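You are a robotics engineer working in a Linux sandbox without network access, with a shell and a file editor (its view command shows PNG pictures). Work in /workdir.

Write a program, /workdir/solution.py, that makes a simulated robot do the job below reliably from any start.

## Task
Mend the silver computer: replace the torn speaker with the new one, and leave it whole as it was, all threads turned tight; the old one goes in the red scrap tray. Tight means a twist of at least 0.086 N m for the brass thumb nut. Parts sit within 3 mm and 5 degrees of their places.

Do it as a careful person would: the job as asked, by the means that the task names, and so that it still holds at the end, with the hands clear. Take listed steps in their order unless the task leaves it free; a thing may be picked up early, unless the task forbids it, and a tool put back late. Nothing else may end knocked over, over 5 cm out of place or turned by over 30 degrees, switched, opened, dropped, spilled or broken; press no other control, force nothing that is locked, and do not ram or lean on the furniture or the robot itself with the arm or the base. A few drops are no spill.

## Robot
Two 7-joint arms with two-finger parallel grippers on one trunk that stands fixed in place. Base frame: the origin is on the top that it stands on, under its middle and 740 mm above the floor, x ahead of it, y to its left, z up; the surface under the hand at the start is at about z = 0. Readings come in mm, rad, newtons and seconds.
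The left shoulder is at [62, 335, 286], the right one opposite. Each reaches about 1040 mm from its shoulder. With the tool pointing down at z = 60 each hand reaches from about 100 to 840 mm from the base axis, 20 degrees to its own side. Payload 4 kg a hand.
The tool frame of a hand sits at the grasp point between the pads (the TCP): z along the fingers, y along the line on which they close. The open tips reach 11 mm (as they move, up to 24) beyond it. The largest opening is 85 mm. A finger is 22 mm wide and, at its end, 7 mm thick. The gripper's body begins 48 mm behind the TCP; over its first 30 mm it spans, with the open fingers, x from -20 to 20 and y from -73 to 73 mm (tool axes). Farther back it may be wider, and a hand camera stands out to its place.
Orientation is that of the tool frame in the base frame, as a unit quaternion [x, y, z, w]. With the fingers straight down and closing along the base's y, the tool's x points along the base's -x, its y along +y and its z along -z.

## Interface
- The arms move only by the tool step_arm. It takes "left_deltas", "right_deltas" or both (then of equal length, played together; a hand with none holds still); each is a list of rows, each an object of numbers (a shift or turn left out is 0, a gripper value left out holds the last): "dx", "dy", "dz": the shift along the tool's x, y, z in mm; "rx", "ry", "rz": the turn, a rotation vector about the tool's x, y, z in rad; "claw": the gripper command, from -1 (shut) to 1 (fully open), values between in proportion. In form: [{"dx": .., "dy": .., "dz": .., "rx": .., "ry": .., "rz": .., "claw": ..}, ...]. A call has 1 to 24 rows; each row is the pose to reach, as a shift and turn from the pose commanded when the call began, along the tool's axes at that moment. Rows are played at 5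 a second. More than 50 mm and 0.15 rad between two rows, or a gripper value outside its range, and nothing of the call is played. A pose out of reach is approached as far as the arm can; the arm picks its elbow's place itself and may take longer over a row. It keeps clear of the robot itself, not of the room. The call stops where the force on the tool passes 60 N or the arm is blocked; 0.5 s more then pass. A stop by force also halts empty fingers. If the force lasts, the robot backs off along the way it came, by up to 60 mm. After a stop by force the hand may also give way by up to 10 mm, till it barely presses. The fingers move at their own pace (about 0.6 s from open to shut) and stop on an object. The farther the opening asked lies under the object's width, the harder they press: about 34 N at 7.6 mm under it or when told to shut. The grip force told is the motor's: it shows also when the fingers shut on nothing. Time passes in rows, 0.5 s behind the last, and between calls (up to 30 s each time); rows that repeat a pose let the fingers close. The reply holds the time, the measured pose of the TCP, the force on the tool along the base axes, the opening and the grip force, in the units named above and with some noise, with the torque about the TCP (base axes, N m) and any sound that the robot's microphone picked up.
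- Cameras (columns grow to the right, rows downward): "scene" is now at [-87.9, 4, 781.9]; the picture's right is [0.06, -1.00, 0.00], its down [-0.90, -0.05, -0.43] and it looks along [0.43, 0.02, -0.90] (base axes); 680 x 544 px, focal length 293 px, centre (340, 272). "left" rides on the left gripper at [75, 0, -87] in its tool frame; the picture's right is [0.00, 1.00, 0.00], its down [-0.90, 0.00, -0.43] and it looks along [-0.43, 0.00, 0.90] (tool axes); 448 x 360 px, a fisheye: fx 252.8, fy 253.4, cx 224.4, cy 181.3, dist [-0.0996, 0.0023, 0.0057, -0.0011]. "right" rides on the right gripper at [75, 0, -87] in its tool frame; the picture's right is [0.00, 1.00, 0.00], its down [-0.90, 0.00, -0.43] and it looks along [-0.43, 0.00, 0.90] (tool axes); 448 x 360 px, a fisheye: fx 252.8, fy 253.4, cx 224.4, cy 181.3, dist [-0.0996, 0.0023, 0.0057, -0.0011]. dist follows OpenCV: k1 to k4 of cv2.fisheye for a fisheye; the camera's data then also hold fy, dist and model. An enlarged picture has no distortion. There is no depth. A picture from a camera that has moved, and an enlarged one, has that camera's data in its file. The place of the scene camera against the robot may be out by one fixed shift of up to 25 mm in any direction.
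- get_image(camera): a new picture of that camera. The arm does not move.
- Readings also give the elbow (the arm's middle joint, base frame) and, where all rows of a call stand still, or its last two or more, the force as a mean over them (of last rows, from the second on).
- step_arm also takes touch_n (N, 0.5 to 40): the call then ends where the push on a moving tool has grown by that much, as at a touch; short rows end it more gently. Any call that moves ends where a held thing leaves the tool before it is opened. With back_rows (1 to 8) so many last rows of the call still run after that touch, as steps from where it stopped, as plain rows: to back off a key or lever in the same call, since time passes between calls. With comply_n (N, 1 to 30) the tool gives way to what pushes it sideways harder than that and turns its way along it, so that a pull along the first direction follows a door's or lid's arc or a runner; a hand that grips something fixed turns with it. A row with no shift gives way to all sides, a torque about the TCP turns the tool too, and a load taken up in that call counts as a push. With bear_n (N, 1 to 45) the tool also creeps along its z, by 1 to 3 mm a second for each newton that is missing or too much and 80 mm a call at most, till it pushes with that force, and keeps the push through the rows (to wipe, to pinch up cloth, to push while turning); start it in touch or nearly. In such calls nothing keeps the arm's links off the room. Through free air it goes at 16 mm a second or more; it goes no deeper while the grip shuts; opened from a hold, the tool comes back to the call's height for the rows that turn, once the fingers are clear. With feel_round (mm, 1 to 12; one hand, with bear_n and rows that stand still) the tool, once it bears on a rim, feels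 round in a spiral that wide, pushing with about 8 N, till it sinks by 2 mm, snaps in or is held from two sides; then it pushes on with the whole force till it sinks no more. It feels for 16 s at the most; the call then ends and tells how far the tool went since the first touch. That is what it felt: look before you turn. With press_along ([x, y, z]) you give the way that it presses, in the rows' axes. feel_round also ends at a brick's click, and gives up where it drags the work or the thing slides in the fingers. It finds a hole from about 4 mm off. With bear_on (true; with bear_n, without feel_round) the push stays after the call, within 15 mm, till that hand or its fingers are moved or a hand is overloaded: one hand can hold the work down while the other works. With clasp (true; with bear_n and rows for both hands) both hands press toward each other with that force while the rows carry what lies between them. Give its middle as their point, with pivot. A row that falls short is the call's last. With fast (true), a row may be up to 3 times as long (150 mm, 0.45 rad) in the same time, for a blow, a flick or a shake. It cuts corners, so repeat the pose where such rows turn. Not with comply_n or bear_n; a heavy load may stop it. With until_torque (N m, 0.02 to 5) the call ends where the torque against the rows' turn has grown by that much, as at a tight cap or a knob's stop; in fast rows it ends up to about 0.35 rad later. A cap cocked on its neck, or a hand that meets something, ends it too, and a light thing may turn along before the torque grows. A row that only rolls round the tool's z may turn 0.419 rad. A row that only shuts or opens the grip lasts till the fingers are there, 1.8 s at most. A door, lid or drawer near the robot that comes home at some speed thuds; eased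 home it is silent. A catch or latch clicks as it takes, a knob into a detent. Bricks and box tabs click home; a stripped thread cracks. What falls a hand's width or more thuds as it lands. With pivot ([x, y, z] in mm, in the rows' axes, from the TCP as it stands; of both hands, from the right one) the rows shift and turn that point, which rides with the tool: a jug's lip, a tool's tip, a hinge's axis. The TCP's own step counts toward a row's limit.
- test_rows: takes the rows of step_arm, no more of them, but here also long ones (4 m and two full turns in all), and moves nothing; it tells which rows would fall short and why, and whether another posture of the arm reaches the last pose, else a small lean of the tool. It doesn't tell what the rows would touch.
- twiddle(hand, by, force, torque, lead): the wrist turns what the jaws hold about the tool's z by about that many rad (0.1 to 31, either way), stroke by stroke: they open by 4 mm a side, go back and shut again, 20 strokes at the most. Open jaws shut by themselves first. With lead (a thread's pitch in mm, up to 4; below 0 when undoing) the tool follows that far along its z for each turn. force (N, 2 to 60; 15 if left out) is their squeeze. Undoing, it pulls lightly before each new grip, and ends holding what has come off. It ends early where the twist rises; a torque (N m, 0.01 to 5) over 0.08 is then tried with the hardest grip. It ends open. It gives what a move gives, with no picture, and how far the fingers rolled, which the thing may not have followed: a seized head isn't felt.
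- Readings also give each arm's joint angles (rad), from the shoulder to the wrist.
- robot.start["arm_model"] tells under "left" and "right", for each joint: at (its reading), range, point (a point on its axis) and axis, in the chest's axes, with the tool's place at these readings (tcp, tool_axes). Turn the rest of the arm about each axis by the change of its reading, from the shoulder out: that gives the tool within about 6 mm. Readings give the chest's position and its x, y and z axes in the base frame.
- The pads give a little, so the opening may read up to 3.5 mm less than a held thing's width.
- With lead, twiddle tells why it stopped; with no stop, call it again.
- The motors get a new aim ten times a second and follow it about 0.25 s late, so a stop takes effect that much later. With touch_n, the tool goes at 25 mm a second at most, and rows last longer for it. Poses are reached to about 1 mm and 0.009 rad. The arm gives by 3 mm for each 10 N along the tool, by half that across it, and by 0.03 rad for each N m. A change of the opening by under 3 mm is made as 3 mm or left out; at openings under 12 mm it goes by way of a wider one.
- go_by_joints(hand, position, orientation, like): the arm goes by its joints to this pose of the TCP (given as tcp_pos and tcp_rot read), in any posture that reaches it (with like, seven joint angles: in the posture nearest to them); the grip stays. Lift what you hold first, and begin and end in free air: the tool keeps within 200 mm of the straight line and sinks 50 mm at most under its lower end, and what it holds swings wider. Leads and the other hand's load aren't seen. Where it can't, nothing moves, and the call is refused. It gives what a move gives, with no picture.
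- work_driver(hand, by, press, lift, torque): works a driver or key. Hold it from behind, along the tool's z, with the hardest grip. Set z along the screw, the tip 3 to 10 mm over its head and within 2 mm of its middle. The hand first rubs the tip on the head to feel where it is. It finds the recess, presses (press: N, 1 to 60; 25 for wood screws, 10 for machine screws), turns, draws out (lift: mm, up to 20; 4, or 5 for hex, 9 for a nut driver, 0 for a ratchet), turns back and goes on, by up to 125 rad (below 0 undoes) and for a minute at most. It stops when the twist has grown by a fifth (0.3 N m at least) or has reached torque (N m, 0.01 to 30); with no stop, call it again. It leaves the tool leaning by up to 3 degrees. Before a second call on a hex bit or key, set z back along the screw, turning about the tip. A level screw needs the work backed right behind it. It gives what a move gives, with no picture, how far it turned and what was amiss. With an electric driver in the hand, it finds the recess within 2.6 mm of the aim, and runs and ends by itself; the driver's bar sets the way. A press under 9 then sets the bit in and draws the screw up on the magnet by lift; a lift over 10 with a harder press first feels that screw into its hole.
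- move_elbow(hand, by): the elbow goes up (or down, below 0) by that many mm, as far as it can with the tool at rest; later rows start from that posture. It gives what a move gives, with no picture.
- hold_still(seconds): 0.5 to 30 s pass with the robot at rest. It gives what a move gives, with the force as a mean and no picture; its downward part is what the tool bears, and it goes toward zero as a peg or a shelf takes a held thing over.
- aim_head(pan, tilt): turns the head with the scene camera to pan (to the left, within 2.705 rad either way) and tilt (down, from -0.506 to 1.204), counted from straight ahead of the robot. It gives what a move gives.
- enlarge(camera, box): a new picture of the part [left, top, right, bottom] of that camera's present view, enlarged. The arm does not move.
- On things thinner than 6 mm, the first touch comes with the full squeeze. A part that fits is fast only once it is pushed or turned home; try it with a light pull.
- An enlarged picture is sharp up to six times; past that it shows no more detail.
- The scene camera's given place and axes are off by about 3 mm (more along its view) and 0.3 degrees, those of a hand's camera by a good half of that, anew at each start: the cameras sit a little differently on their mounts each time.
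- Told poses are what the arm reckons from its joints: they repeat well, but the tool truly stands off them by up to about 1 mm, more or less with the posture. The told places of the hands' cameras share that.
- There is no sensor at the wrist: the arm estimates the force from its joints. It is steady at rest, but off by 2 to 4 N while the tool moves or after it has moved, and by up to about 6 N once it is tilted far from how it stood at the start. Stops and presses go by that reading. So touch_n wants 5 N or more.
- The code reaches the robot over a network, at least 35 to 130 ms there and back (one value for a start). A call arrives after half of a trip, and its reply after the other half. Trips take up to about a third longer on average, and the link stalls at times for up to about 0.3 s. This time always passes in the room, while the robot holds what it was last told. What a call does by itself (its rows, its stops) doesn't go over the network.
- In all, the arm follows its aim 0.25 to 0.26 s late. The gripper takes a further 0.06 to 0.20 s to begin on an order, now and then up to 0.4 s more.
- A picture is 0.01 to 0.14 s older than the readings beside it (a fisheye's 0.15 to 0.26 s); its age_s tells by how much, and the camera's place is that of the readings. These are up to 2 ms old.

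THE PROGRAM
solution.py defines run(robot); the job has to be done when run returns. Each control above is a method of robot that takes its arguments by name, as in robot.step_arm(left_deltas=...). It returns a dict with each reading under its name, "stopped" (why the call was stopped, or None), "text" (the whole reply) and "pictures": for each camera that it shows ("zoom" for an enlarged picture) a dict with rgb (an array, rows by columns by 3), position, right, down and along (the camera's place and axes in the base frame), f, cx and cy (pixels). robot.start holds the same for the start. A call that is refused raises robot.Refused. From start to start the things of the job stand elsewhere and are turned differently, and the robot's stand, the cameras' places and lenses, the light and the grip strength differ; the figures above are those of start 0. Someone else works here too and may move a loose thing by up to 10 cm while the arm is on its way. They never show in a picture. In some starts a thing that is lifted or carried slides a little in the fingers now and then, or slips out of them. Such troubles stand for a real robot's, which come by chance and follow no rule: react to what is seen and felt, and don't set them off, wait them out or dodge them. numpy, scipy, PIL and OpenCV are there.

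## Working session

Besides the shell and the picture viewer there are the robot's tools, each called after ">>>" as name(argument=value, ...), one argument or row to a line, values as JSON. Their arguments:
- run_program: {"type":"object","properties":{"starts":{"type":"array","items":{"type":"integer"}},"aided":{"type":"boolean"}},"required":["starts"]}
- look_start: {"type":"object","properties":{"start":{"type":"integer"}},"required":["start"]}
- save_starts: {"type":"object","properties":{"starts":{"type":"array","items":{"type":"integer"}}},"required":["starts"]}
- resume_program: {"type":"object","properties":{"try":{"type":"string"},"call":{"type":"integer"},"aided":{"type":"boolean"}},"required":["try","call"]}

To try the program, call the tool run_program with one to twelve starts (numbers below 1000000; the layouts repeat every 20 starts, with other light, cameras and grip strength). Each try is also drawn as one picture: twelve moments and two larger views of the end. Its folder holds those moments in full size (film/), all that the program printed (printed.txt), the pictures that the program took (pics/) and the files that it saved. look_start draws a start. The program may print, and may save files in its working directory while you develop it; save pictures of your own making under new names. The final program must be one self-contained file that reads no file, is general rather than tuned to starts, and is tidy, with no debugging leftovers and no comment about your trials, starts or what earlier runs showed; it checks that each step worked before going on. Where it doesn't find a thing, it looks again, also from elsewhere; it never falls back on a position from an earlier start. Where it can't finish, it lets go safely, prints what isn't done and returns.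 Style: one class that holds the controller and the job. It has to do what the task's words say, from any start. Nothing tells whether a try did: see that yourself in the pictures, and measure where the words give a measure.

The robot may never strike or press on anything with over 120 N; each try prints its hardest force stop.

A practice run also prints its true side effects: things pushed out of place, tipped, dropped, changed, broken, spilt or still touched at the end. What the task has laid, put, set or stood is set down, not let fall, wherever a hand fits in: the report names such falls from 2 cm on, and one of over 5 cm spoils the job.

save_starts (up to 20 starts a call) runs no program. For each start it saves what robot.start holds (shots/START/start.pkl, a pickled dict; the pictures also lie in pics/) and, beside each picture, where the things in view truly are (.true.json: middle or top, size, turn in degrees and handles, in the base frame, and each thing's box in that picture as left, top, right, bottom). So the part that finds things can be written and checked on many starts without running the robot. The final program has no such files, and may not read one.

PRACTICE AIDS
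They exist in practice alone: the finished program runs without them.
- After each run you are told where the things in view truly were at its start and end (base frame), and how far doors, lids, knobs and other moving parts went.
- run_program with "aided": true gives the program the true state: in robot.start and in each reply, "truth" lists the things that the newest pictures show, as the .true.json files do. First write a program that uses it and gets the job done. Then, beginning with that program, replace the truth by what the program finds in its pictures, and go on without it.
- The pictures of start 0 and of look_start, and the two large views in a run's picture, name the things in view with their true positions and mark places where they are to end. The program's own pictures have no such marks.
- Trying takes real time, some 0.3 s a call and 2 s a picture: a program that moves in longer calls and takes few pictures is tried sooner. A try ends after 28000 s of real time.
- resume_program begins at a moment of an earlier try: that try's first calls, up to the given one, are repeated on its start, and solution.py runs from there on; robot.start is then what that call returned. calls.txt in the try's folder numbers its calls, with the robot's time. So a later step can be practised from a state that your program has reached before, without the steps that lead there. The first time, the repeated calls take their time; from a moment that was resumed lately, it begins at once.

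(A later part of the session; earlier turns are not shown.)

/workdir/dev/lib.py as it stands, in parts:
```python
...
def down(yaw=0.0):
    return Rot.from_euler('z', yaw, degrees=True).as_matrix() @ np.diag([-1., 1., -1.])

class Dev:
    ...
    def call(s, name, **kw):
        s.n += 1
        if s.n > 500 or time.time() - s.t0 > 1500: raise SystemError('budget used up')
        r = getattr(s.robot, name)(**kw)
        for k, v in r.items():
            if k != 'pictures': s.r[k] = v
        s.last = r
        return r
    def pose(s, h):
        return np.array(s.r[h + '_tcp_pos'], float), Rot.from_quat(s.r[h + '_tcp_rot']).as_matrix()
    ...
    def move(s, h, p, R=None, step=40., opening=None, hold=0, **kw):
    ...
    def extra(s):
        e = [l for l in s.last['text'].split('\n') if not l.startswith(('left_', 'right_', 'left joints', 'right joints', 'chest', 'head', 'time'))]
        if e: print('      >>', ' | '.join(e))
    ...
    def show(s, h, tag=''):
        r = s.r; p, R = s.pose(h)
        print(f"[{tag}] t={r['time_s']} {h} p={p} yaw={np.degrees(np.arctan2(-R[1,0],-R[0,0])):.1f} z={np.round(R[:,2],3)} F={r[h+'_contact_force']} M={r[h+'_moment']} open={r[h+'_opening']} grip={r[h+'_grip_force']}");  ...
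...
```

```bash
cd /workdir; cat > dev/e11.py <<'E'
def run(robot):
    d = Dev(robot)
    def test(h,way,tag):
        p,R=d.pose(h); rows=[]
        for q,yaw in way:
            rows.append(dict(zip(('dx','dy','dz','rx','ry','rz'),map(float,np.r_[R.T@(np.array(q)-p),Rot.from_matrix(R.T@down(yaw)).as_rotvec()]))))
        t=time.time(); r=d.call('test_rows',**{h+'_deltas':rows}); print(tag,round(time.time()-t,1),r['stopped'],'|',' '.join(l for l in r['text'].split('\n') if not l.startswith(('left_','right_','chest','head','time')))[:330])
        return r
    d.move('left',[400,540,350],down(0)); h='right'
    d.move(h,[300,-100,150],down(-90)); print(d.r['right_elbow'],d.r['right_joint angles'])
    t=d.r['time_s']; d.call('move_elbow',hand=h,by=100); print('up',d.r['right_elbow'],d.r['right_joint angles'],d.r['time_s']-t); d.extra()
    for r in (245,225,210,195):
        q=np.array([60+r*.77,-335+r*.64]); x=test(h,[((*q,78),-90),((*q,36),-90)],r)
    print(list(x))
    d.move(h,[153,80,80],down(-90)); test(h,[((153,80,54),y) for y in (-90,-30,30,-30,-90,-150,-210,-270,-310)],'pole')
    for a in (2.85,-2.85,2.85):
        w=-(a-d.r['right_joint angles'][6]); n=int(np.ceil(abs(w)/.418)); t=d.r['time_s']; d.call('step_arm',right_deltas=[dict(rz=w*(i+1)/n) for i in range(n)]); d.show(h,f'roll {w:.2f}'); print(d.r['right_elbow'],d.r['right_joint angles'],d.r['time_s']-t)
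    d.call('step_arm',right_deltas=[dict(rz=.41*(i+1)) for i in range(6)])
    t=d.r['time_s']; d.call('move_elbow',hand=h,by=100); print('up',d.r['right_elbow'],d.r['right_joint angles'],d.r['time_s']-t); d.show(h)
    d.move(h,[330,-365,80],down(-90),step=30); print(d.r['right_elbow'],d.r['right_joint angles'])
    d.move(h,[520,-280,200],down(-90)); print(d.r['right_elbow'],d.r['right_joint angles'])
    h='left'; d.move(h,[350,50,200],down(30)); print(d.r['left_elbow'],d.r['left_joint angles'])
    for q in ((128,-143),(169,-153),(193,-179),(262,-226),(120,-220),(200,-300)):
        for ys in ((30,),(90,),(90,180),(90,180,270),(-30,)):
            r=test(h,[((*q,78),y) for y in ys]+[((*q,36),ys[-1])],(q,ys[-1]))
E
cat dev/lib.py dev/e11.py > solution.py
```

```text
(no output)
```

>>> run_program(
  starts=[18],
)

```text
start 18: the program ran to its end; ended at 36 s after 47 calls; force stops 0; side effects: none; picture: runs/014_start18/film.png
truly, at the start (base frame, mm): new speaker middle [172.0, -198.0, 14.0], turned 78.0 degrees; speaker bracket middle [201.0, 80.0, 30.0], turned -90.0 degrees; brass thumb nut middle [153.0, 80.0, 33.0], turned -90.0 degrees; brass thumb nut middle [249.0, 80.0, 33.0], turned -90.0 degrees; green speaker guard middle [216.0, 11.0, 23.0], turned -90.0 degrees; white speaker link middle [237.0, 133.0, 30.0], turned -90.0 degrees; torn speaker middle [203.0, 65.0, 20.0], turned -90.0 degrees; red scrap tray top [386.0, -191.0, 12.0], turned -90.0 degrees; red scrap tray middle [386.0, -191.0, 18.0], turned -90.0 degrees; speaker leaflet middle [574.0, 117.0, 133.0], turned -90.0 degrees; repair work board middle [301.0, 109.0, 4.0], turned -90.0 degrees; silver computer middle [259.0, 139.0, 22.0], turned -90.0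 degrees
truly, at the end (base frame, mm): new speaker middle [172.0, -198.0, 14.0], turned 78.0 degrees; speaker bracket middle [201.0, 80.0, 30.0], turned -90.0 degrees; brass thumb nut middle [153.0, 80.0, 33.0], turned -90.0 degrees; brass thumb nut middle [249.0, 80.0, 33.0], turned -90.0 degrees; green speaker guard middle [216.0, 11.0, 23.0], turned -90.0 degrees; white speaker link middle [237.0, 133.0, 30.0], turned -90.0 degrees; torn speaker middle [203.0, 65.0, 20.0], turned -90.0 degrees; red scrap tray top [386.0, -191.0, 12.0], turned -90.0 degrees; repair work board middle [301.0, 109.0, 4.0], turned -90.0 degrees; silver computer middle [259.0, 139.0, 22.0], turned -90.0 degrees; red scrap tray middle [386.0, -191.0, 18.0], turned -90.0 degrees; speaker leaflet middle [574.0, 117.0, 133.0], turned -90.0 degrees
in reach
((169, -153), 180) 0.2 None | every row is in reach
((169, -153), 270) 0.4 None | every row is in reach
((169, -153), -30) 0.2 None | every row is in reach
((193, -179), 30) 0.1 None | every row is in reach
((193, -179), 90) 0.2 None | every row is in reach
((193, -179), 180) 0.2 None | every row is in reach
((193, -179), 270) 0.3 None | every row is in reach
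((193, -179), -30) 0.2 None | every row is in reach
((262, -226), 30) 0.1 None | every row is in reach
((262, -226), 90) 0.1 None | every row is in reach
((262, -226), 180) 0.2 None | every row is in reach
((262, -226), 270) 0.3 None | every row is in reach
((262, -226), -30) 0.1 None | every row is in reach
((120, -220), 30) 0.6 None | left hand would fall short: row 1, 2 (row 1: the arm would meet the other arm; short by 19.0 mm and 0.0 rad; no clear posture reaches the last pose from here; it does with the tool turned by [-0.227, -0.122, 0.0] rad about the base axes)
((120, -220), 90) 0.5 None | left hand would fall short: row 1, 2 (row 1: the arm would meet the robot's body; short by 19.0 mm and 0.052 rad; no clear posture reaches the last pose from here; it does with the tool turned by [-0.262, 0.0, 0.0] rad about the base axes)
((120, -220), 180) 1.3 None | left hand would fall short: row 1, 2, 3 (row 1: the arm would meet the robot's body; short by 19.0 mm and 0.052 rad; another posture of the arm reaches the last pose)
((120, -220), 270) 5.9 None | left hand would fall short: row 1, 2, 3, 4 (row 1: the arm would meet the robot's body; short by 19.0 mm and 0.052 rad; another posture of the arm reaches the last pose)
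((120, -220), -30) 0.6 None | left hand would fall short: row 1, 2 (row 1: the arm would meet the robot's body; short by 4.0 mm and 0.017 rad; no clear posture reaches the last pose from here; it does with the tool turned by [-0.227, 0.14, 0.0] rad about the base axes)
((200, -300), 30) 0.6 None | left hand would fall short: row 1, 2 (row 1: the arm would meet the robot's body; short by 21.0 mm and 0.0 rad; no clear posture reaches the last pose from here; it does with the tool turned by [-0.244, 0.07, 0.0] rad about the base axes)
((200, -300), 90) 0.6 None | every row is in reach
((200, -300), 180) 0.6 None | every row is in reach
((200, -300), 270) 1.5 None | left hand would fall short: row 3, 4 (row 3: the arm would meet the robot's body; short by 0.0 mm and 2.251 rad; another posture of the arm reaches the last pose)
((200, -300), -30) 0.7 None | every row is in reach
```

```bash
cd /workdir; cat runs/014_start18/printed.txt | cut -c1-260 | head -80; ls; ls src dev runs
```

```text
[197.9, -296.0, 681.8] [0.286, 0.354, -0.611, 2.087, 0.293, 0.785, 0.487]
up [178.2, -278.7, 687.1] [0.452, 0.314, -0.387, 2.094, 0.176, 0.764, 0.616] 1.2999999999999998
      >> right hand out of reach, approached as far as the arm can: row 1
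245 0.1 None | every row is in reach
225 0.3 None | right hand would fall short: row 2 (row 2: joint 4 at its end (1 is at the shoulder); short by 10.0 mm and 0.0 rad; no clear posture reaches the last pose from here; it does with the tool turned by [0.0, 0.262, 0.0] rad about the base axes)
210 0.3 None | right hand would fall short: row 1, 2 (row 1: joint 4 at its end (1 is at the shoulder); short by 9.0 mm and 0.0 rad; no clear posture reaches the last pose from here; it does with the tool turned by [0.0, 0.262, 0.0] rad about the base axes)
195 0.3 None | right hand would fall short: row 1, 2 (row 1: joint 4 at its end (1 is at the shoulder); short by 19.0 mm and 0.0 rad; no clear posture reaches the last pose from here; it does with the tool turned by [0.0, 0.262, 0.0] rad about the base axes)
['stopped', 'text', 'right hand would fall short', 'pictures']
pole 0.2 None | every row is in reach
[roll -2.90] t=13.2 right p=[152.6  80.1  80.7] yaw=76.6 z=[-0.005  0.006 -1.   ] F=[-1.2, 1.4, 0.0] M=[-0.2, -0.21, 0.07] open=85.2 grip=0.2
[352.9, -131.9, 513.9] [0.623, 1.012, -1.265, 1.888, 1.089, 1.143, 2.161] 3.0
[roll 5.01] t=17.6 right p=[151.8  80.3  81.2] yaw=149.5 z=[-0.003  0.011 -1.   ] F=[-0.5, 0.1, 0.7] M=[0.1, -0.06, 0.05] open=85.2 grip=0.1
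[-50.1, -59.1, 588.1] [1.984, 0.757, 0.988, 1.944, -0.829, 0.904, -1.096] 4.400000000000002
[roll -3.95] t=20.9 right p=[152.6  80.5  80.9] yaw=15.7 z=[-0.005  0.009 -1.   ] F=[-1.8, 0.2, 0.4] M=[-0.12, -0.26, 0.12] open=85.2 grip=0.1
[318.0, -135.0, 555.1] [0.675, 0.888, -1.093, 1.892, 0.958, 0.991, 1.204] 3.299999999999997
up [103.1, -107.0, 639.9] [1.403, 0.569, 0.087, 1.922, -0.087, 0.648, -0.309] 1.8000000000000007
[] t=25.0 right p=[152.4  80.3  80.5] yaw=-125.5 z=[-0.004  0.007 -1.   ] F=[-0.8, 1.5, -0.9] M=[-0.14, -0.23, -0.05] open=85.2 grip=0.1
      >> right hand out of reach, approached as far as the arm can: row 1
[202.9, -379.9, 678.1] [-0.3, 0.372, -0.204, 2.372, 0.18, 0.408, 1.517]
[253.0, -342.9, 660.0] [-0.038, 0.48, -0.216, 1.606, 0.112, 1.073, 1.361]
[268.0, 319.9, 652.1] [0.086, 0.531, -0.997, 1.791, 0.501, 1.094, 1.36]
((128, -143), 30) 0.7 None | every row is in reach
((128, -143), 90) 0.3 None | every row is in reach
((128, -143), 180) 0.2 None | every row is in reach
((128, -143), 270) 0.3 None | every row is in reach
((128, -143), -30) 0.2 None | every row is in reach
((169, -153), 30) 0.1 None | every row is in reach
((169, -153), 90) 0.2 None | every row is in reach
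((169, -153), 180) 0.2 None | every row is in reach
((169, -153), 270) 0.4 None | every row is in reach
((169, -153), -30) 0.2 None | every row is in reach
((193, -179), 30) 0.1 None | every row is in reach
((193, -179), 90) 0.2 None | every row is in reach
((193, -179), 180) 0.2 None | every row is in reach
((193, -179), 270) 0.3 None | every row is in reach
((193, -179), -30) 0.2 None | every row is in reach
((262, -226), 30) 0.1 None | every row is in reach
((262, -226), 90) 0.1 None | every row is in reach
((262, -226), 180) 0.2 None | every row is in reach
((262, -226), 270) 0.3 None | every row is in reach
((262, -226), -30) 0.1 None | every row is in reach
((120, -220), 30) 0.6 None | left hand would fall short: row 1, 2 (row 1: the arm would meet the other arm; short by 19.0 mm and 0.0 rad; no clear posture reaches the last pose from here; it does with the tool turned by [-0.227, -0.122, 0.0] rad about the base
((120, -220), 90) 0.5 None | left hand would fall short: row 1, 2 (row 1: the arm would meet the robot's body; short by 19.0 mm and 0.052 rad; no clear posture reaches the last pose from here; it does with the tool turned by [-0.262, 0.0, 0.0] rad about the ba
((120, -220), 180) 1.3 None | left hand would fall short: row 1, 2, 3 (row 1: the arm would meet the robot's body; short by 19.0 mm and 0.052 rad; another posture of the arm reaches the last pose)
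((120, -220), 270) 5.9 None | left hand would fall short: row 1, 2, 3, 4 (row 1: the arm would meet the robot's body; short by 19.0 mm and 0.052 rad; another posture of the arm reaches the last pose)
((120, -220), -30) 0.6 None | left hand would fall short: row 1, 2 (row 1: the arm would meet the robot's body; short by 4.0 mm and 0.017 rad; no clear posture reaches the last pose from here; it does with the tool turned by [-0.227, 0.14, 0.0] rad about the b
((200, -300), 30) 0.6 None | left hand would fall short: row 1, 2 (row 1: the arm would meet the robot's body; short by 21.0 mm and 0.0 rad; no clear posture reaches the last pose from here; it does with the tool turned by [-0.244, 0.07, 0.0] rad about the bas
((200, -300), 90) 0.6 None | every row is in reach
((200, -300), 180) 0.6 None | every row is in reach
((200, -300), 270) 1.5 None | left hand would fall short: row 3, 4 (row 3: the arm would meet the robot's body; short by 0.0 mm and 2.251 rad; another posture of the arm reaches the last pose)
((200, -300), -30) 0.7 None | every row is in reach
dev
pics
runs
shots
solution.py
src
start0
dev:
an.py
ba.pkl
ba.py
e1.py
e10.py
e11.py
e2.py
e3.py
e4.py
e5.py
e6.py
e7.py
e8.py
e9.py
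lay.py
lib.py
mont.py
spec0.py
t1.py
t2.py
t3.py
tk.py
v1.py
v2.py
v3.py
v4.py

runs:
002_start0
003_start0
004_start0
005_start0
006_start0
007_start0
008_start0
009_start0
010_start1
010_start18
010_start2
010_start3
010_start4
010_start5
011_start0
012_start0
013_start0
014_start18

src:
a_head.py
b_geo.py
d_vis.py
```

```bash
cd /workdir; cat src/a_head.py src/b_geo.py src/d_vis.py
```

```text
"""Replaces the torn speaker of the silver computer with the new one.

Every thing is known by its edges and is found by fitting them to the pictures of a hand camera.
Lengths are in mm, poses are 4 x 4 matrices in the base frame, and turns are in degrees unless
they go to the robot.
"""
from types import SimpleNamespace

import cv2
import numpy as np
from scipy.spatial.transform import Rotation

# ---------------------------------------------------------------- poses


def frame(x=0.0, y=0.0, z=0.0, yaw=0.0):
    """The pose of a level thing."""
    return rigid((x, y, z), (0, 0, np.radians(yaw)))


def rigid(shift, turn=(0, 0, 0)):
    """The pose made of a shift and a rotation vector."""
    pose = np.eye(4)
    pose[:3, :3] = Rotation.from_rotvec(turn).as_matrix()
    pose[:3, 3] = shift
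    return pose


def turn_of(pose):
    return Rotation.from_matrix(pose[:3, :3]).as_rotvec()


def yaw_of(pose):
    """The turn about the vertical; the y axis tells it for a level thing and for the tool alike."""
    return np.degrees(np.arctan2(-pose[0, 1], pose[1, 1]))


def tilt_of(pose):
    return np.degrees(np.arccos(min(1.0, abs(pose[2, 2]))))


def wrap(angle, period=360.0):
    return (angle + period / 2) % period - period / 2


def carry(pose, points):
    return np.asarray(points, float) @ pose[:3, :3].T + pose[:3, 3]


def raised(pose, by):
    return frame(z=by) @ pose


def at_height(pose, z):
    return raised(pose, z - pose[2, 3])


def levelled(pose, z):
    return frame(pose[0, 3], pose[1, 3], z, yaw_of(pose))


def apart(a, b):
    """The level distance between two poses."""
    return np.linalg.norm(a[:2, 3] - b[:2, 3])


def unit(vectors):
    return vectors / np.linalg.norm(vectors, axis=-1, keepdims=True)


def tip(opening):
    """How far the fingertips reach beyond the TCP: they swing outward on links as they shut."""
    return np.sqrt(57.15 ** 2 - (opening / 2 - 5) ** 2) - 32.6


inv = np.linalg.inv
DOWN = np.diag([-1.0, 1.0, -1.0, 1.0])

# ---------------------------------------------------------------- shapes
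# A shape is an array of edge samples: x, y, top, foot, the outward normal's x and y, and shade.
# Each sample is a bit of an upright wall. What outlines it is its foot while it faces the camera
# and its top while it faces away; a mark on a flat face has both at one height.

DARK, LIGHT, EITHER = 1, -1, 0


def wall(x0, y0, x1, y1, top, foot, shade=EITHER, pitch=2.0):
    """A straight edge with the thing on its left."""
    start, run = np.array([x0, y0], float), np.array([x1 - x0, y1 - y0], float)
    count = max(1, round(np.linalg.norm(run) / pitch))
    normal = unit(np.array([run[1], -run[0]]))
    return np.array([[*(start + run * (i + 0.5) / count), top, foot, *normal, shade] for i in range(count)])


def ring(x, y, radius, top, foot, shade=EITHER, pitch=1.5, arc=(0, 360)):
    """A round edge; a hole has a radius below zero."""
    count = max(3, round(abs(radius) * np.radians(arc[1] - arc[0]) / pitch))
    angles = np.radians(arc[0] + (arc[1] - arc[0]) * (np.arange(count) + 0.5) / count)
    return np.array([[x + abs(radius) * c, y + abs(radius) * s, top, foot, np.sign(radius) * c, np.sign(radius) * s,
                      shade] for c, s in zip(np.cos(angles), np.sin(angles))])


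def block(x0, y0, x1, y1, top, foot, shade=EITHER, corner=1.0, pitch=2.0):
    """The four sides of a box, without its corners."""
    return np.vstack([wall(*ends, top, foot, shade, pitch) for ends in (
        (x0 + corner, y0, x1 - corner, y0), (x1, y0 + corner, x1, y1 - corner),
        (x1 - corner, y1, x0 + corner, y1), (x0, y1 - corner, x0, y0 + corner))])


def shifted(shape, by):
    return shape + [by[0], by[1], by[2], by[2], 0, 0, 0]


def corners_of(shape):
    return np.vstack([shape[:, :3], shape[:, [0, 1, 3]]])


# ---------------------------------------------------------------- seeing


def camera_of(picture):
    """The told pose of a picture's camera."""
    pose = np.eye(4)
    axes = np.column_stack([picture['right'], picture['down'], picture['along']])
    pose[:3, :3] = Rotation.from_matrix(axes).as_matrix()
    pose[:3, 3] = picture['position']
    return pose


def make_view(picture, camera, tool=None, opening=None):
    """A picture with its camera's pose; where the fingers are in it, it is marked as hidden."""
    pixels = cv2.GaussianBlur(picture['rgb'].astype(np.float32), (0, 0), 0.7)
    view = SimpleNamespace(picture=picture, pixels=pixels, camera=camera, tool=tool,
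                           hidden=np.zeros(pixels.shape[:2], np.uint8))
    if tool is not None:
        end, half = tip(opening), opening / 2
        for side in (-1, 1):
            pad = [(11, half - 0.3, end), (11, half + 7.5, end), (11, half - 0.3, end - 38), (11, half + 12, end - 12),
                   (11, half + 16, end - 38)]
            links = [(17, half + 3, end - 42), (14, half + 18, end - 33), (14, 70, -52), (20, min(half + 3, 13), -70)]
            for limb in (pad, links):
                hide(view, carry(tool, [(x * front, y * side, z) for x, y, z in limb for front in (-1, 1)]))
        hide(view, carry(tool, [(x, y, z) for x in (-20, 20) for y in (-40, 40) for z in (-48, -70)]))
    return view


def hide(view, points):
    """Marks what lies behind the convex body around these points as hidden."""
    between = np.linspace(0, 1, 4)[:, None, None, None]
    sparse = points[::max(1, len(points) // 12)]
    points = np.vstack([points, (between * sparse[:, None] + (1 - between) * sparse[None]).reshape(-1, 3)])
    outline = cv2.convexHull(np.round(np.clip(project(view, points), -5000, 5000)).astype(np.int32))
    cv2.fillConvexPoly(view.hidden, outline, 1)


def project(view, points):
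    """The columns and rows at which points of the base frame show."""
    local = (np.asarray(points, float) - view.camera[:3, 3]) @ view.camera[:3, :3]
    lens, across = view.picture, np.hypot(local[..., 0], local[..., 1]) + 1e-9
    if 'dist' in lens:
        angle = np.minimum(np.arctan2(across, local[..., 2]), 1.7)
        scale = angle * np.polyval([*lens['dist'][::-1], 1], angle ** 2) / across
    else:
        scale = 1 / np.maximum(local[..., 2], 1.0)
    focal = [lens['f'], lens.get('fy', lens['f'])]
    return local[..., :2] * scale[..., None] * focal + [lens['cx'] - 0.5, lens['cy'] - 0.5]


def sample(view, points, pixels=None):
    """The colours at a two-dimensional array of points, and whether each point can be seen."""
    places = project(view, points).astype(np.float32)
    colours = cv2.remap(view.pixels if pixels is None else pixels, places, None, cv2.INTER_LINEAR,
                        borderMode=cv2.BORDER_REPLICATE)
    return colours, cv2.remap(view.hidden, places, None, cv2.INTER_NEAREST, borderValue=1) == 0


def pixel_size(view, point):
    """The width in mm that a pixel covers at a point."""
    step = project(view, point + view.camera[:3, 0]) - project(view, point)
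    return 1 / np.maximum(np.linalg.norm(step, axis=-1), 1e-3)


def outline_of(view, shape, pose):
    """The points of a shape that outline it for this camera, and their normals."""
    normals = np.column_stack([shape[:, 4:6], np.zeros(len(shape))]) @ pose[:3, :3].T
    tops, feet = carry(pose, shape[:, :3]), carry(pose, shape[:, [0, 1, 3]])
    facing = np.sum((view.camera[:3, 3] - tops) * normals, axis=1) > 0
    return np.where(facing[:, None], feet, tops), normals


def edge_directions(view, centre, z, half, step):
    """A level map of the edges around a centre: twice their normal's angle, as a complex number."""
    fine = step / 2
    line = np.arange(-2 * half, 2 * half + 1) * fine
    x, y = np.meshgrid(centre[0] + line, centre[1] + line, indexing='ij')
    blur = 0.5 * fine / pixel_size(view, np.array([centre[0], centre[1], z]))
    pixels = cv2.GaussianBlur(view.pixels, (0, 0), min(blur, 6)) if blur > 0.7 else view.pixels
    colours, seen = sample(view, np.dstack([x, y, np.full_like(x, z)]), pixels)
    colours = np.log(colours + 25)
    slope = (cv2.Sobel(colours, -1, 0, 1) + 1j * cv2.Sobel(colours, -1, 1, 0)) / 8
    square = slope ** 2 * cv2.erode(seen.astype(np.uint8), np.ones((3, 3)))[..., None]
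    real, imag, power = (cv2.GaussianBlur(part.sum(axis=2), (0, 0), 1.0)[::2, ::2]
                         for part in (square.real, square.imag, np.abs(square)))
    return (real + 1j * imag) / (power + 0.003)


def search(view, shape, around, reach, turn, step, count=1):
    """The poses within a reach and a turn of a given one at which a shape matches the picture best."""
    shape = shape[::max(1, len(shape) // 110)]
    centre = around[:3, 3]
    radii = np.hypot(shape[:, 0], shape[:, 1])
    span = int(np.ceil(reach / step))
    half, width = span + int(radii.max() / step) + 12, 2 * span + 1
    turns = int(np.ceil(np.radians(turn) * np.sqrt(np.mean(radii ** 2)) / step))
    maps, best, best_yaw = {}, np.full((width, width), -1.0), np.zeros((width, width))
    for yaw in np.linspace(-turn, turn, 2 * turns + 1):
        points, normals = outline_of(view, shape, around @ frame(yaw=yaw))
        cells = np.round((points[:, :2] - centre[:2]) / step).astype(int) + half - span
        phases = (unit(normals[:, :2]) @ [1, -1j]).astype(np.complex64) ** 2
        total = np.zeros((width, width), np.complex64)
        for (i, j), layer, phase in zip(cells, np.round(points[:, 2] / (2 * step)), phases):
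            if layer not in maps:
                maps[layer] = edge_directions(view, centre, 2 * step * layer, half, step)
            total += phase * maps[layer][i:i + width, j:j + width]
        better = total.real / len(shape) > best
        best[better], best_yaw[better] = total.real[better] / len(shape), yaw
    peaks = np.argwhere(best >= cv2.dilate(best, np.ones((5, 5))))
    peaks = sorted(peaks, key=lambda cell: -best[tuple(cell)])[:count]
    return [frame(*((cell - span) * step)) @ around @ frame(yaw=best_yaw[tuple(cell)]) for cell in peaks]


def measure(view, shape, pose, reach):
    """For each sample in sight: how far across the line of sight the picture's edge lies from it."""
    points, normals = outline_of(view, shape, pose)
    tangents = np.cross(pose[:3, 2], normals)
    across = unit(np.cross(points - view.camera[:3, 3], tangents))
    across *= np.sign(np.sum(across * normals, axis=1))[:, None]
    sizes = pixel_size(view, points)
    in_sight = sample(view, points[None])[1][0]
    step = max(0.06, 0.5 * np.median(sizes[in_sight])) if in_sight.any() else 1.0
    half = max(3, int(np.ceil(reach / step)))
    offsets = np.arange(-half - 3, half + 4) * step
    lines = points[:, None] + offsets[:, None] * across[:, None]
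    colours = sum(sample(view, lines + along * step * tangents[:, None])[0] for along in (-3, 0, 3)) / 3
    slope = colours[:, 4:] - colours[:, :-4]
    strength = np.linalg.norm(slope, axis=2)
    left, middle, right = strength[:, :-2], strength[:, 1:-1], strength[:, 2:]
    contrast = middle / (colours[:, 3:-3].mean(axis=2) + 30)
    right_way = slope[:, 1:-1].sum(axis=2) * shape[:, 6:7] >= 0
    peak = (middle >= left) & (middle > right) & (contrast > 0.06) & right_way
    merit = peak * contrast / (contrast + 0.25) * np.exp(-(offsets[3:-3] / (half * step)) ** 2)
    pick = np.arange(len(shape)), merit.argmax(axis=1)
    curve = np.minimum(left[pick] - 2 * middle[pick] + right[pick], -1e-6)
    gap = offsets[3:-3][pick[1]] + step * np.clip((left[pick] - right[pick]) / (2 * curve), -0.5, 0.5)
    return SimpleNamespace(points=points, across=across, gap=gap, in_sight=in_sight,
                           found=in_sight & (merit[pick] > 0), noise=0.1 + 0.35 * sizes)


def motion_terms(edges, pose):
    """How the gaps that were found close with a shift and a turn along the axes of a pose."""
    across = edges.across[edges.found] @ pose[:3, :3]
    arms = (edges.points[edges.found] - pose[:3, 3]) @ pose[:3, :3]
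    return np.hstack([across, np.cross(arms, across)])


def solve(terms, gaps, noise, drift, slack, reach):
    """The robust least-squares step; drift is how far the unknowns have left what was expected."""
    step, prior = np.zeros(terms.shape[1]), 1 / np.asarray(slack, float) ** 2
    for width in (reach, reach / 2, reach / 4, reach / 4):
        weights = min(1, 40 / max(1, len(gaps))) / noise ** 2 / (1 + ((gaps - terms @ step) / (noise + width)) ** 2) ** 2
        step = np.linalg.solve(terms.T * weights @ terms + np.diag(prior), terms.T * weights @ gaps - prior * drift)
    return step


def joined(measured, name):
    return np.concatenate([getattr(edges, name)[edges.found] for edges in measured])


def refine(views, shape, pose, slack, reach=1.6):
    """Fits a shape to the pictures, within a slack along and about each of its own axes.

    Gives the pose, the share of the shape that is in sight, and the share of that which matches.
    """
    drift = np.zeros(6)
    for width in (reach, reach, reach / 2, 0.6, 0.5):
        measured = [measure(view, shape, pose, width) for view in views]
        terms = np.vstack([motion_terms(edges, pose) for edges in measured])
        step = solve(terms, joined(measured, 'gap'), joined(measured, 'noise'), drift, slack, width)
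        pose, drift = pose @ rigid(step[:3], step[3:]), drift + step
    close = np.abs(joined(measured, 'gap') - terms @ step) < 0.1 + 1.5 * joined(measured, 'noise')
    in_sight = [edges.in_sight.sum() for edges in measured]
    return SimpleNamespace(pose=pose, seen=max(in_sight) / len(shape), match=close.sum() / max(1, sum(in_sight)))
```

```bash
cd /workdir; cat dev/lib.py; cat dev/tk.py; cat dev/e11.py
```

```text
import numpy as np, pickle, cv2, time
from PIL import Image
from scipy.spatial.transform import Rotation as Rot

def down(yaw=0.0):
    return Rot.from_euler('z', yaw, degrees=True).as_matrix() @ np.diag([-1., 1., -1.])

class Dev:
    def __init__(s, robot):
        s.robot = robot; s.r = dict(robot.start); s.n = 0; s.t0 = time.time(); s.truth = robot.start.get('truth')
        s.pics = {}
        if 'right_tcp_pos' not in s.r: s.call('hold_still', seconds=0.5)
    def call(s, name, **kw):
        s.n += 1
        if s.n > 500 or time.time() - s.t0 > 1500: raise SystemError('budget used up')
        r = getattr(s.robot, name)(**kw)
        for k, v in r.items():
            if k != 'pictures': s.r[k] = v
        s.last = r
        return r
    def pose(s, h):
        return np.array(s.r[h + '_tcp_pos'], float), Rot.from_quat(s.r[h + '_tcp_rot']).as_matrix()
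    def yaw(s, R):
        return (np.degrees(np.arctan2(-R[1, 0], -R[0, 0])) + 300) % 360 - 300
    def move(s, h, p, R=None, step=40., opening=None, hold=0, **kw):
        if R is None: R = s.pose(h)[1]
        p = np.asarray(p, float)
        for _ in range(4):
            p0, R0 = s.pose(h)
            dy = s.yaw(R) - s.yaw(R0)
            lean = Rot.from_matrix((Rot.from_euler('z', dy, degrees=True).as_matrix() @ R0).T @ R).as_rotvec()
            n = max(1, int(np.ceil(max(np.linalg.norm(p - p0) / step, (abs(np.radians(dy)) + np.linalg.norm(lean)) / 0.14))))
            rows = []
            for i in range(1, min(n, 22) + 1):
                a = i / n
                Ri = Rot.from_euler('z', a * dy, degrees=True).as_matrix() @ R0 @ Rot.from_rotvec(a * lean).as_matrix()
                row = dict(zip(('dx', 'dy', 'dz', 'rx', 'ry', 'rz'), map(float, np.r_[R0.T @ (p - p0) * a, Rot.from_matrix(R0.T @ Ri).as_rotvec()])))
                if opening is not None: row['claw'] = float(np.clip(opening / 42.5 - 1, -1, 1))
                rows.append(row)
            if n <= 22: rows = (rows + [rows[-1]] * hold)[:24]
            r = s.call('step_arm', **{h + '_deltas': rows}, **kw)
            if n <= 22 or r['stopped']: break
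        if not r['stopped'] and not kw and np.linalg.norm(s.pose(h)[0] - p) > 12:
            s.show(h, 'SHORT'); print(r['text']); raise SystemError('fell short')
        return r
    def extra(s):
        e = [l for l in s.last['text'].split('\n') if not l.startswith(('left_', 'right_', 'left joints', 'right joints', 'chest', 'head', 'time'))]
        if e: print('      >>', ' | '.join(e))
    def grip(s, h, opening):
        return s.call('step_arm', **{h + '_deltas': [dict(claw=float(np.clip(opening / 42.5 - 1, -1, 1)))]})
    def show(s, h, tag=''):
        r = s.r; p, R = s.pose(h)
        print(f"[{tag}] t={r['time_s']} {h} p={p} yaw={np.degrees(np.arctan2(-R[1,0],-R[0,0])):.1f} z={np.round(R[:,2],3)} F={r[h+'_contact_force']} M={r[h+'_moment']} open={r[h+'_opening']} grip={r[h+'_grip_force']}"); s.extra()
    def save(s, pic, name):
        Image.fromarray(pic['rgb']).save(name + '.png'); pickle.dump(dict(pic, readings={k:v for k,v in s.r.items()}), open(name + '.pkl', 'wb'))
    def zoom(s, cam, box, name):
        pic = s.call('enlarge', camera=cam, box=[int(b) for b in box])['pictures']['zoom']; s.save(pic, name); return pic
    def image(s, cam, name):
        pic = s.call('get_image', camera=cam)['pictures'][cam]; s.save(pic, name); return pic
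    def things(s, *names):
        for t in s.r.get('truth') or []:
            if 'centre' in t and (not names or any(n in t['name'] for n in names)): print('    T', t['name'], t['centre'], t.get('yaw'), t.get('tilt'), t.get('foot_top_z'))

def project(pic, P):
    P = np.atleast_2d(np.asarray(P, float)) - pic['position']
    x, y, z = P @ pic['right'], P @ pic['down'], P @ pic['along']
    if pic.get('model') == 'fisheye':
        r = np.hypot(x, y); t = np.arctan2(r, z); k = pic['dist']
        td = t * (1 + k[0] * t**2 + k[1] * t**4 + k[2] * t**6 + k[3] * t**8)
        return np.c_[pic['cx'] + pic['f'] * td * x / np.maximum(r, 1e-9), pic['cy'] + pic['fy'] * td * y / np.maximum(r, 1e-9)]
    return np.c_[pic['cx'] + pic['f'] * x / z, pic['cy'] + pic['f'] * y / z]

def _fine(s, h, p, R=None, tol=0.2, n=4, verbose=False, **kw):
    if R is None: R = s.pose(h)[1]
    for i in range(n):
        s.move(h, p, R, **kw)
        q, Q = s.pose(h); e = q - p; w = Rot.from_matrix(Q @ R.T).as_rotvec()
        if verbose: print('   err', np.round(e, 2), np.round(w, 4))
        if np.abs(e).max() <= tol + 1e-6 and np.abs(w).max() < 0.003: break
Dev.fine = _fine
def _rel(s, h, v, step=2.0, hold=0, **kw):
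    p, R = s.pose(h)
    return s.move(h, p + np.asarray(v, float), R, step=step, hold=hold, **kw)
Dev.rel = _rel
def _look(s, cam, P, half, name):
    pic = s.pics.get(cam)
    if cam != 'scene':
        p, R = s.pose(cam); pic = dict(model='fisheye', f=252.8, fy=253.4, cx=224.4, cy=181.3, dist=[-0.0996, 0.0023, 0.0057, -0.0011], rgb=np.zeros((360, 448, 3)), position=p + R @ [75, 0, -87], right=R @ [0, 1, 0], down=R @ [-.9024, 0, -.431], along=R @ [-.431, 0, .9024])
    else: pic = s.robot.start['pictures']['scene']
    u, v = project(pic, P)[0]; H, W = pic['rgb'].shape[:2]
    u = np.clip(u, half, W - half); v = np.clip(v, half, H - half)
    return s.zoom(cam, [u - half, v - half, u + half, v + half], name)
Dev.look = _look

def tip(o): return np.sqrt(57.15**2-(o/2-5)**2)-32.6
import sys,pickle,glob,json,time
from PIL import Image
def source(*names): return ''.join(open(f'/workdir/src/{n}.py').read() for n in names)
exec(source('a_head','b_geo','d_vis'))
NOM=np.eye(4); NOM[:3,:3]=Rotation.from_matrix(np.array([[0,1,0],[-.9023,0,-.4312],[-.4312,0,.9023]]).T).as_matrix(); NOM[:3,3]=[75,0,-87.3]
def loadv(f,mount=None,hand='right'):
    p=pickle.load(open('/workdir/runs/'+f+'.pkl','rb')); tool=camera_of(p)@inv(NOM)
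    if mount is None: mount=rigid((-1.6,1.55,0))@NOM
    v=make_view(p,tool@mount,tool,p['readings'][hand+'_opening']); v.name=f; return v
def draw(v,items,k=2,mask=True):
    im=cv2.resize(v.picture['rgb'],None,fx=k,fy=k,interpolation=cv2.INTER_CUBIC); im=(255*(im/255.)**0.7).astype(np.uint8)
    if mask:
        c,_=cv2.findContours(cv2.resize(v.hidden,None,fx=k,fy=k,interpolation=0),cv2.RETR_LIST,cv2.CHAIN_APPROX_SIMPLE); cv2.drawContours(im,c,-1,(255,0,255),1)
    for shape,pose in items:
        e=measure(v,shape,pose,0.6); uv=(project(v,e.points)+.5)*k
        for i,(u,w) in enumerate(uv):
            if e.in_sight[i]: cv2.circle(im,(int(u),int(w)),1,(0,255,255) if e.found[i] and abs(e.gap[i])<0.1+1.5*e.noise[i] else (255,40,0),-1)
    cv2.putText(im,getattr(v,'name',''),(4,12),0,0.45,(255,255,0),1)
    return im
def tile(ims, cols, out='/workdir/pics/m1.png'):
    w=max(i.shape[1] for i in ims); h=max(i.shape[0] for i in ims)
    W=np.zeros((h*((len(ims)+cols-1)//cols),w*cols,3),np.uint8)
    for k,i in enumerate(ims): W[(k//cols)*h:(k//cols)*h+i.shape[0],(k%cols)*w:(k%cols)*w+i.shape[1]]=i
    Image.fromarray(W).save(out)
def fmt(p): return f'({p[0,3]:.2f},{p[1,3]:.2f},{p[2,3]:.2f} yaw {yaw_of(p):.2f} tilt {tilt_of(p):.2f})'
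def run(robot):
    d = Dev(robot)
    def test(h,way,tag):
        p,R=d.pose(h); rows=[]
        for q,yaw in way:
            rows.append(dict(zip(('dx','dy','dz','rx','ry','rz'),map(float,np.r_[R.T@(np.array(q)-p),Rot.from_matrix(R.T@down(yaw)).as_rotvec()]))))
        t=time.time(); r=d.call('test_rows',**{h+'_deltas':rows}); print(tag,round(time.time()-t,1),r['stopped'],'|',' '.join(l for l in r['text'].split('\n') if not l.startswith(('left_','right_','chest','head','time')))[:330])
        return r
    d.move('left',[400,540,350],down(0)); h='right'
    d.move(h,[300,-100,150],down(-90)); print(d.r['right_elbow'],d.r['right_joint angles'])
    t=d.r['time_s']; d.call('move_elbow',hand=h,by=100); print('up',d.r['right_elbow'],d.r['right_joint angles'],d.r['time_s']-t); d.extra()
    for r in (245,225,210,195):
        q=np.array([60+r*.77,-335+r*.64]); x=test(h,[((*q,78),-90),((*q,36),-90)],r)
    print(list(x))
    d.move(h,[153,80,80],down(-90)); test(h,[((153,80,54),y) for y in (-90,-30,30,-30,-90,-150,-210,-270,-310)],'pole')
    for a in (2.85,-2.85,2.85):
        w=-(a-d.r['right_joint angles'][6]); n=int(np.ceil(abs(w)/.418)); t=d.r['time_s']; d.call('step_arm',right_deltas=[dict(rz=w*(i+1)/n) for i in range(n)]); d.show(h,f'roll {w:.2f}'); print(d.r['right_elbow'],d.r['right_joint angles'],d.r['time_s']-t)
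    d.call('step_arm',right_deltas=[dict(rz=.41*(i+1)) for i in range(6)])
    t=d.r['time_s']; d.call('move_elbow',hand=h,by=100); print('up',d.r['right_elbow'],d.r['right_joint angles'],d.r['time_s']-t); d.show(h)
    d.move(h,[330,-365,80],down(-90),step=30); print(d.r['right_elbow'],d.r['right_joint angles'])
    d.move(h,[520,-280,200],down(-90)); print(d.r['right_elbow'],d.r['right_joint angles'])
    h='left'; d.move(h,[350,50,200],down(30)); print(d.r['left_elbow'],d.r['left_joint angles'])
    for q in ((128,-143),(169,-153),(193,-179),(262,-226),(120,-220),(200,-300)):
        for ys in ((30,),(90,),(90,180),(90,180,270),(-30,)):
            r=test(h,[((*q,78),y) for y in ys]+[((*q,36),ys[-1])],(q,ys[-1]))
```

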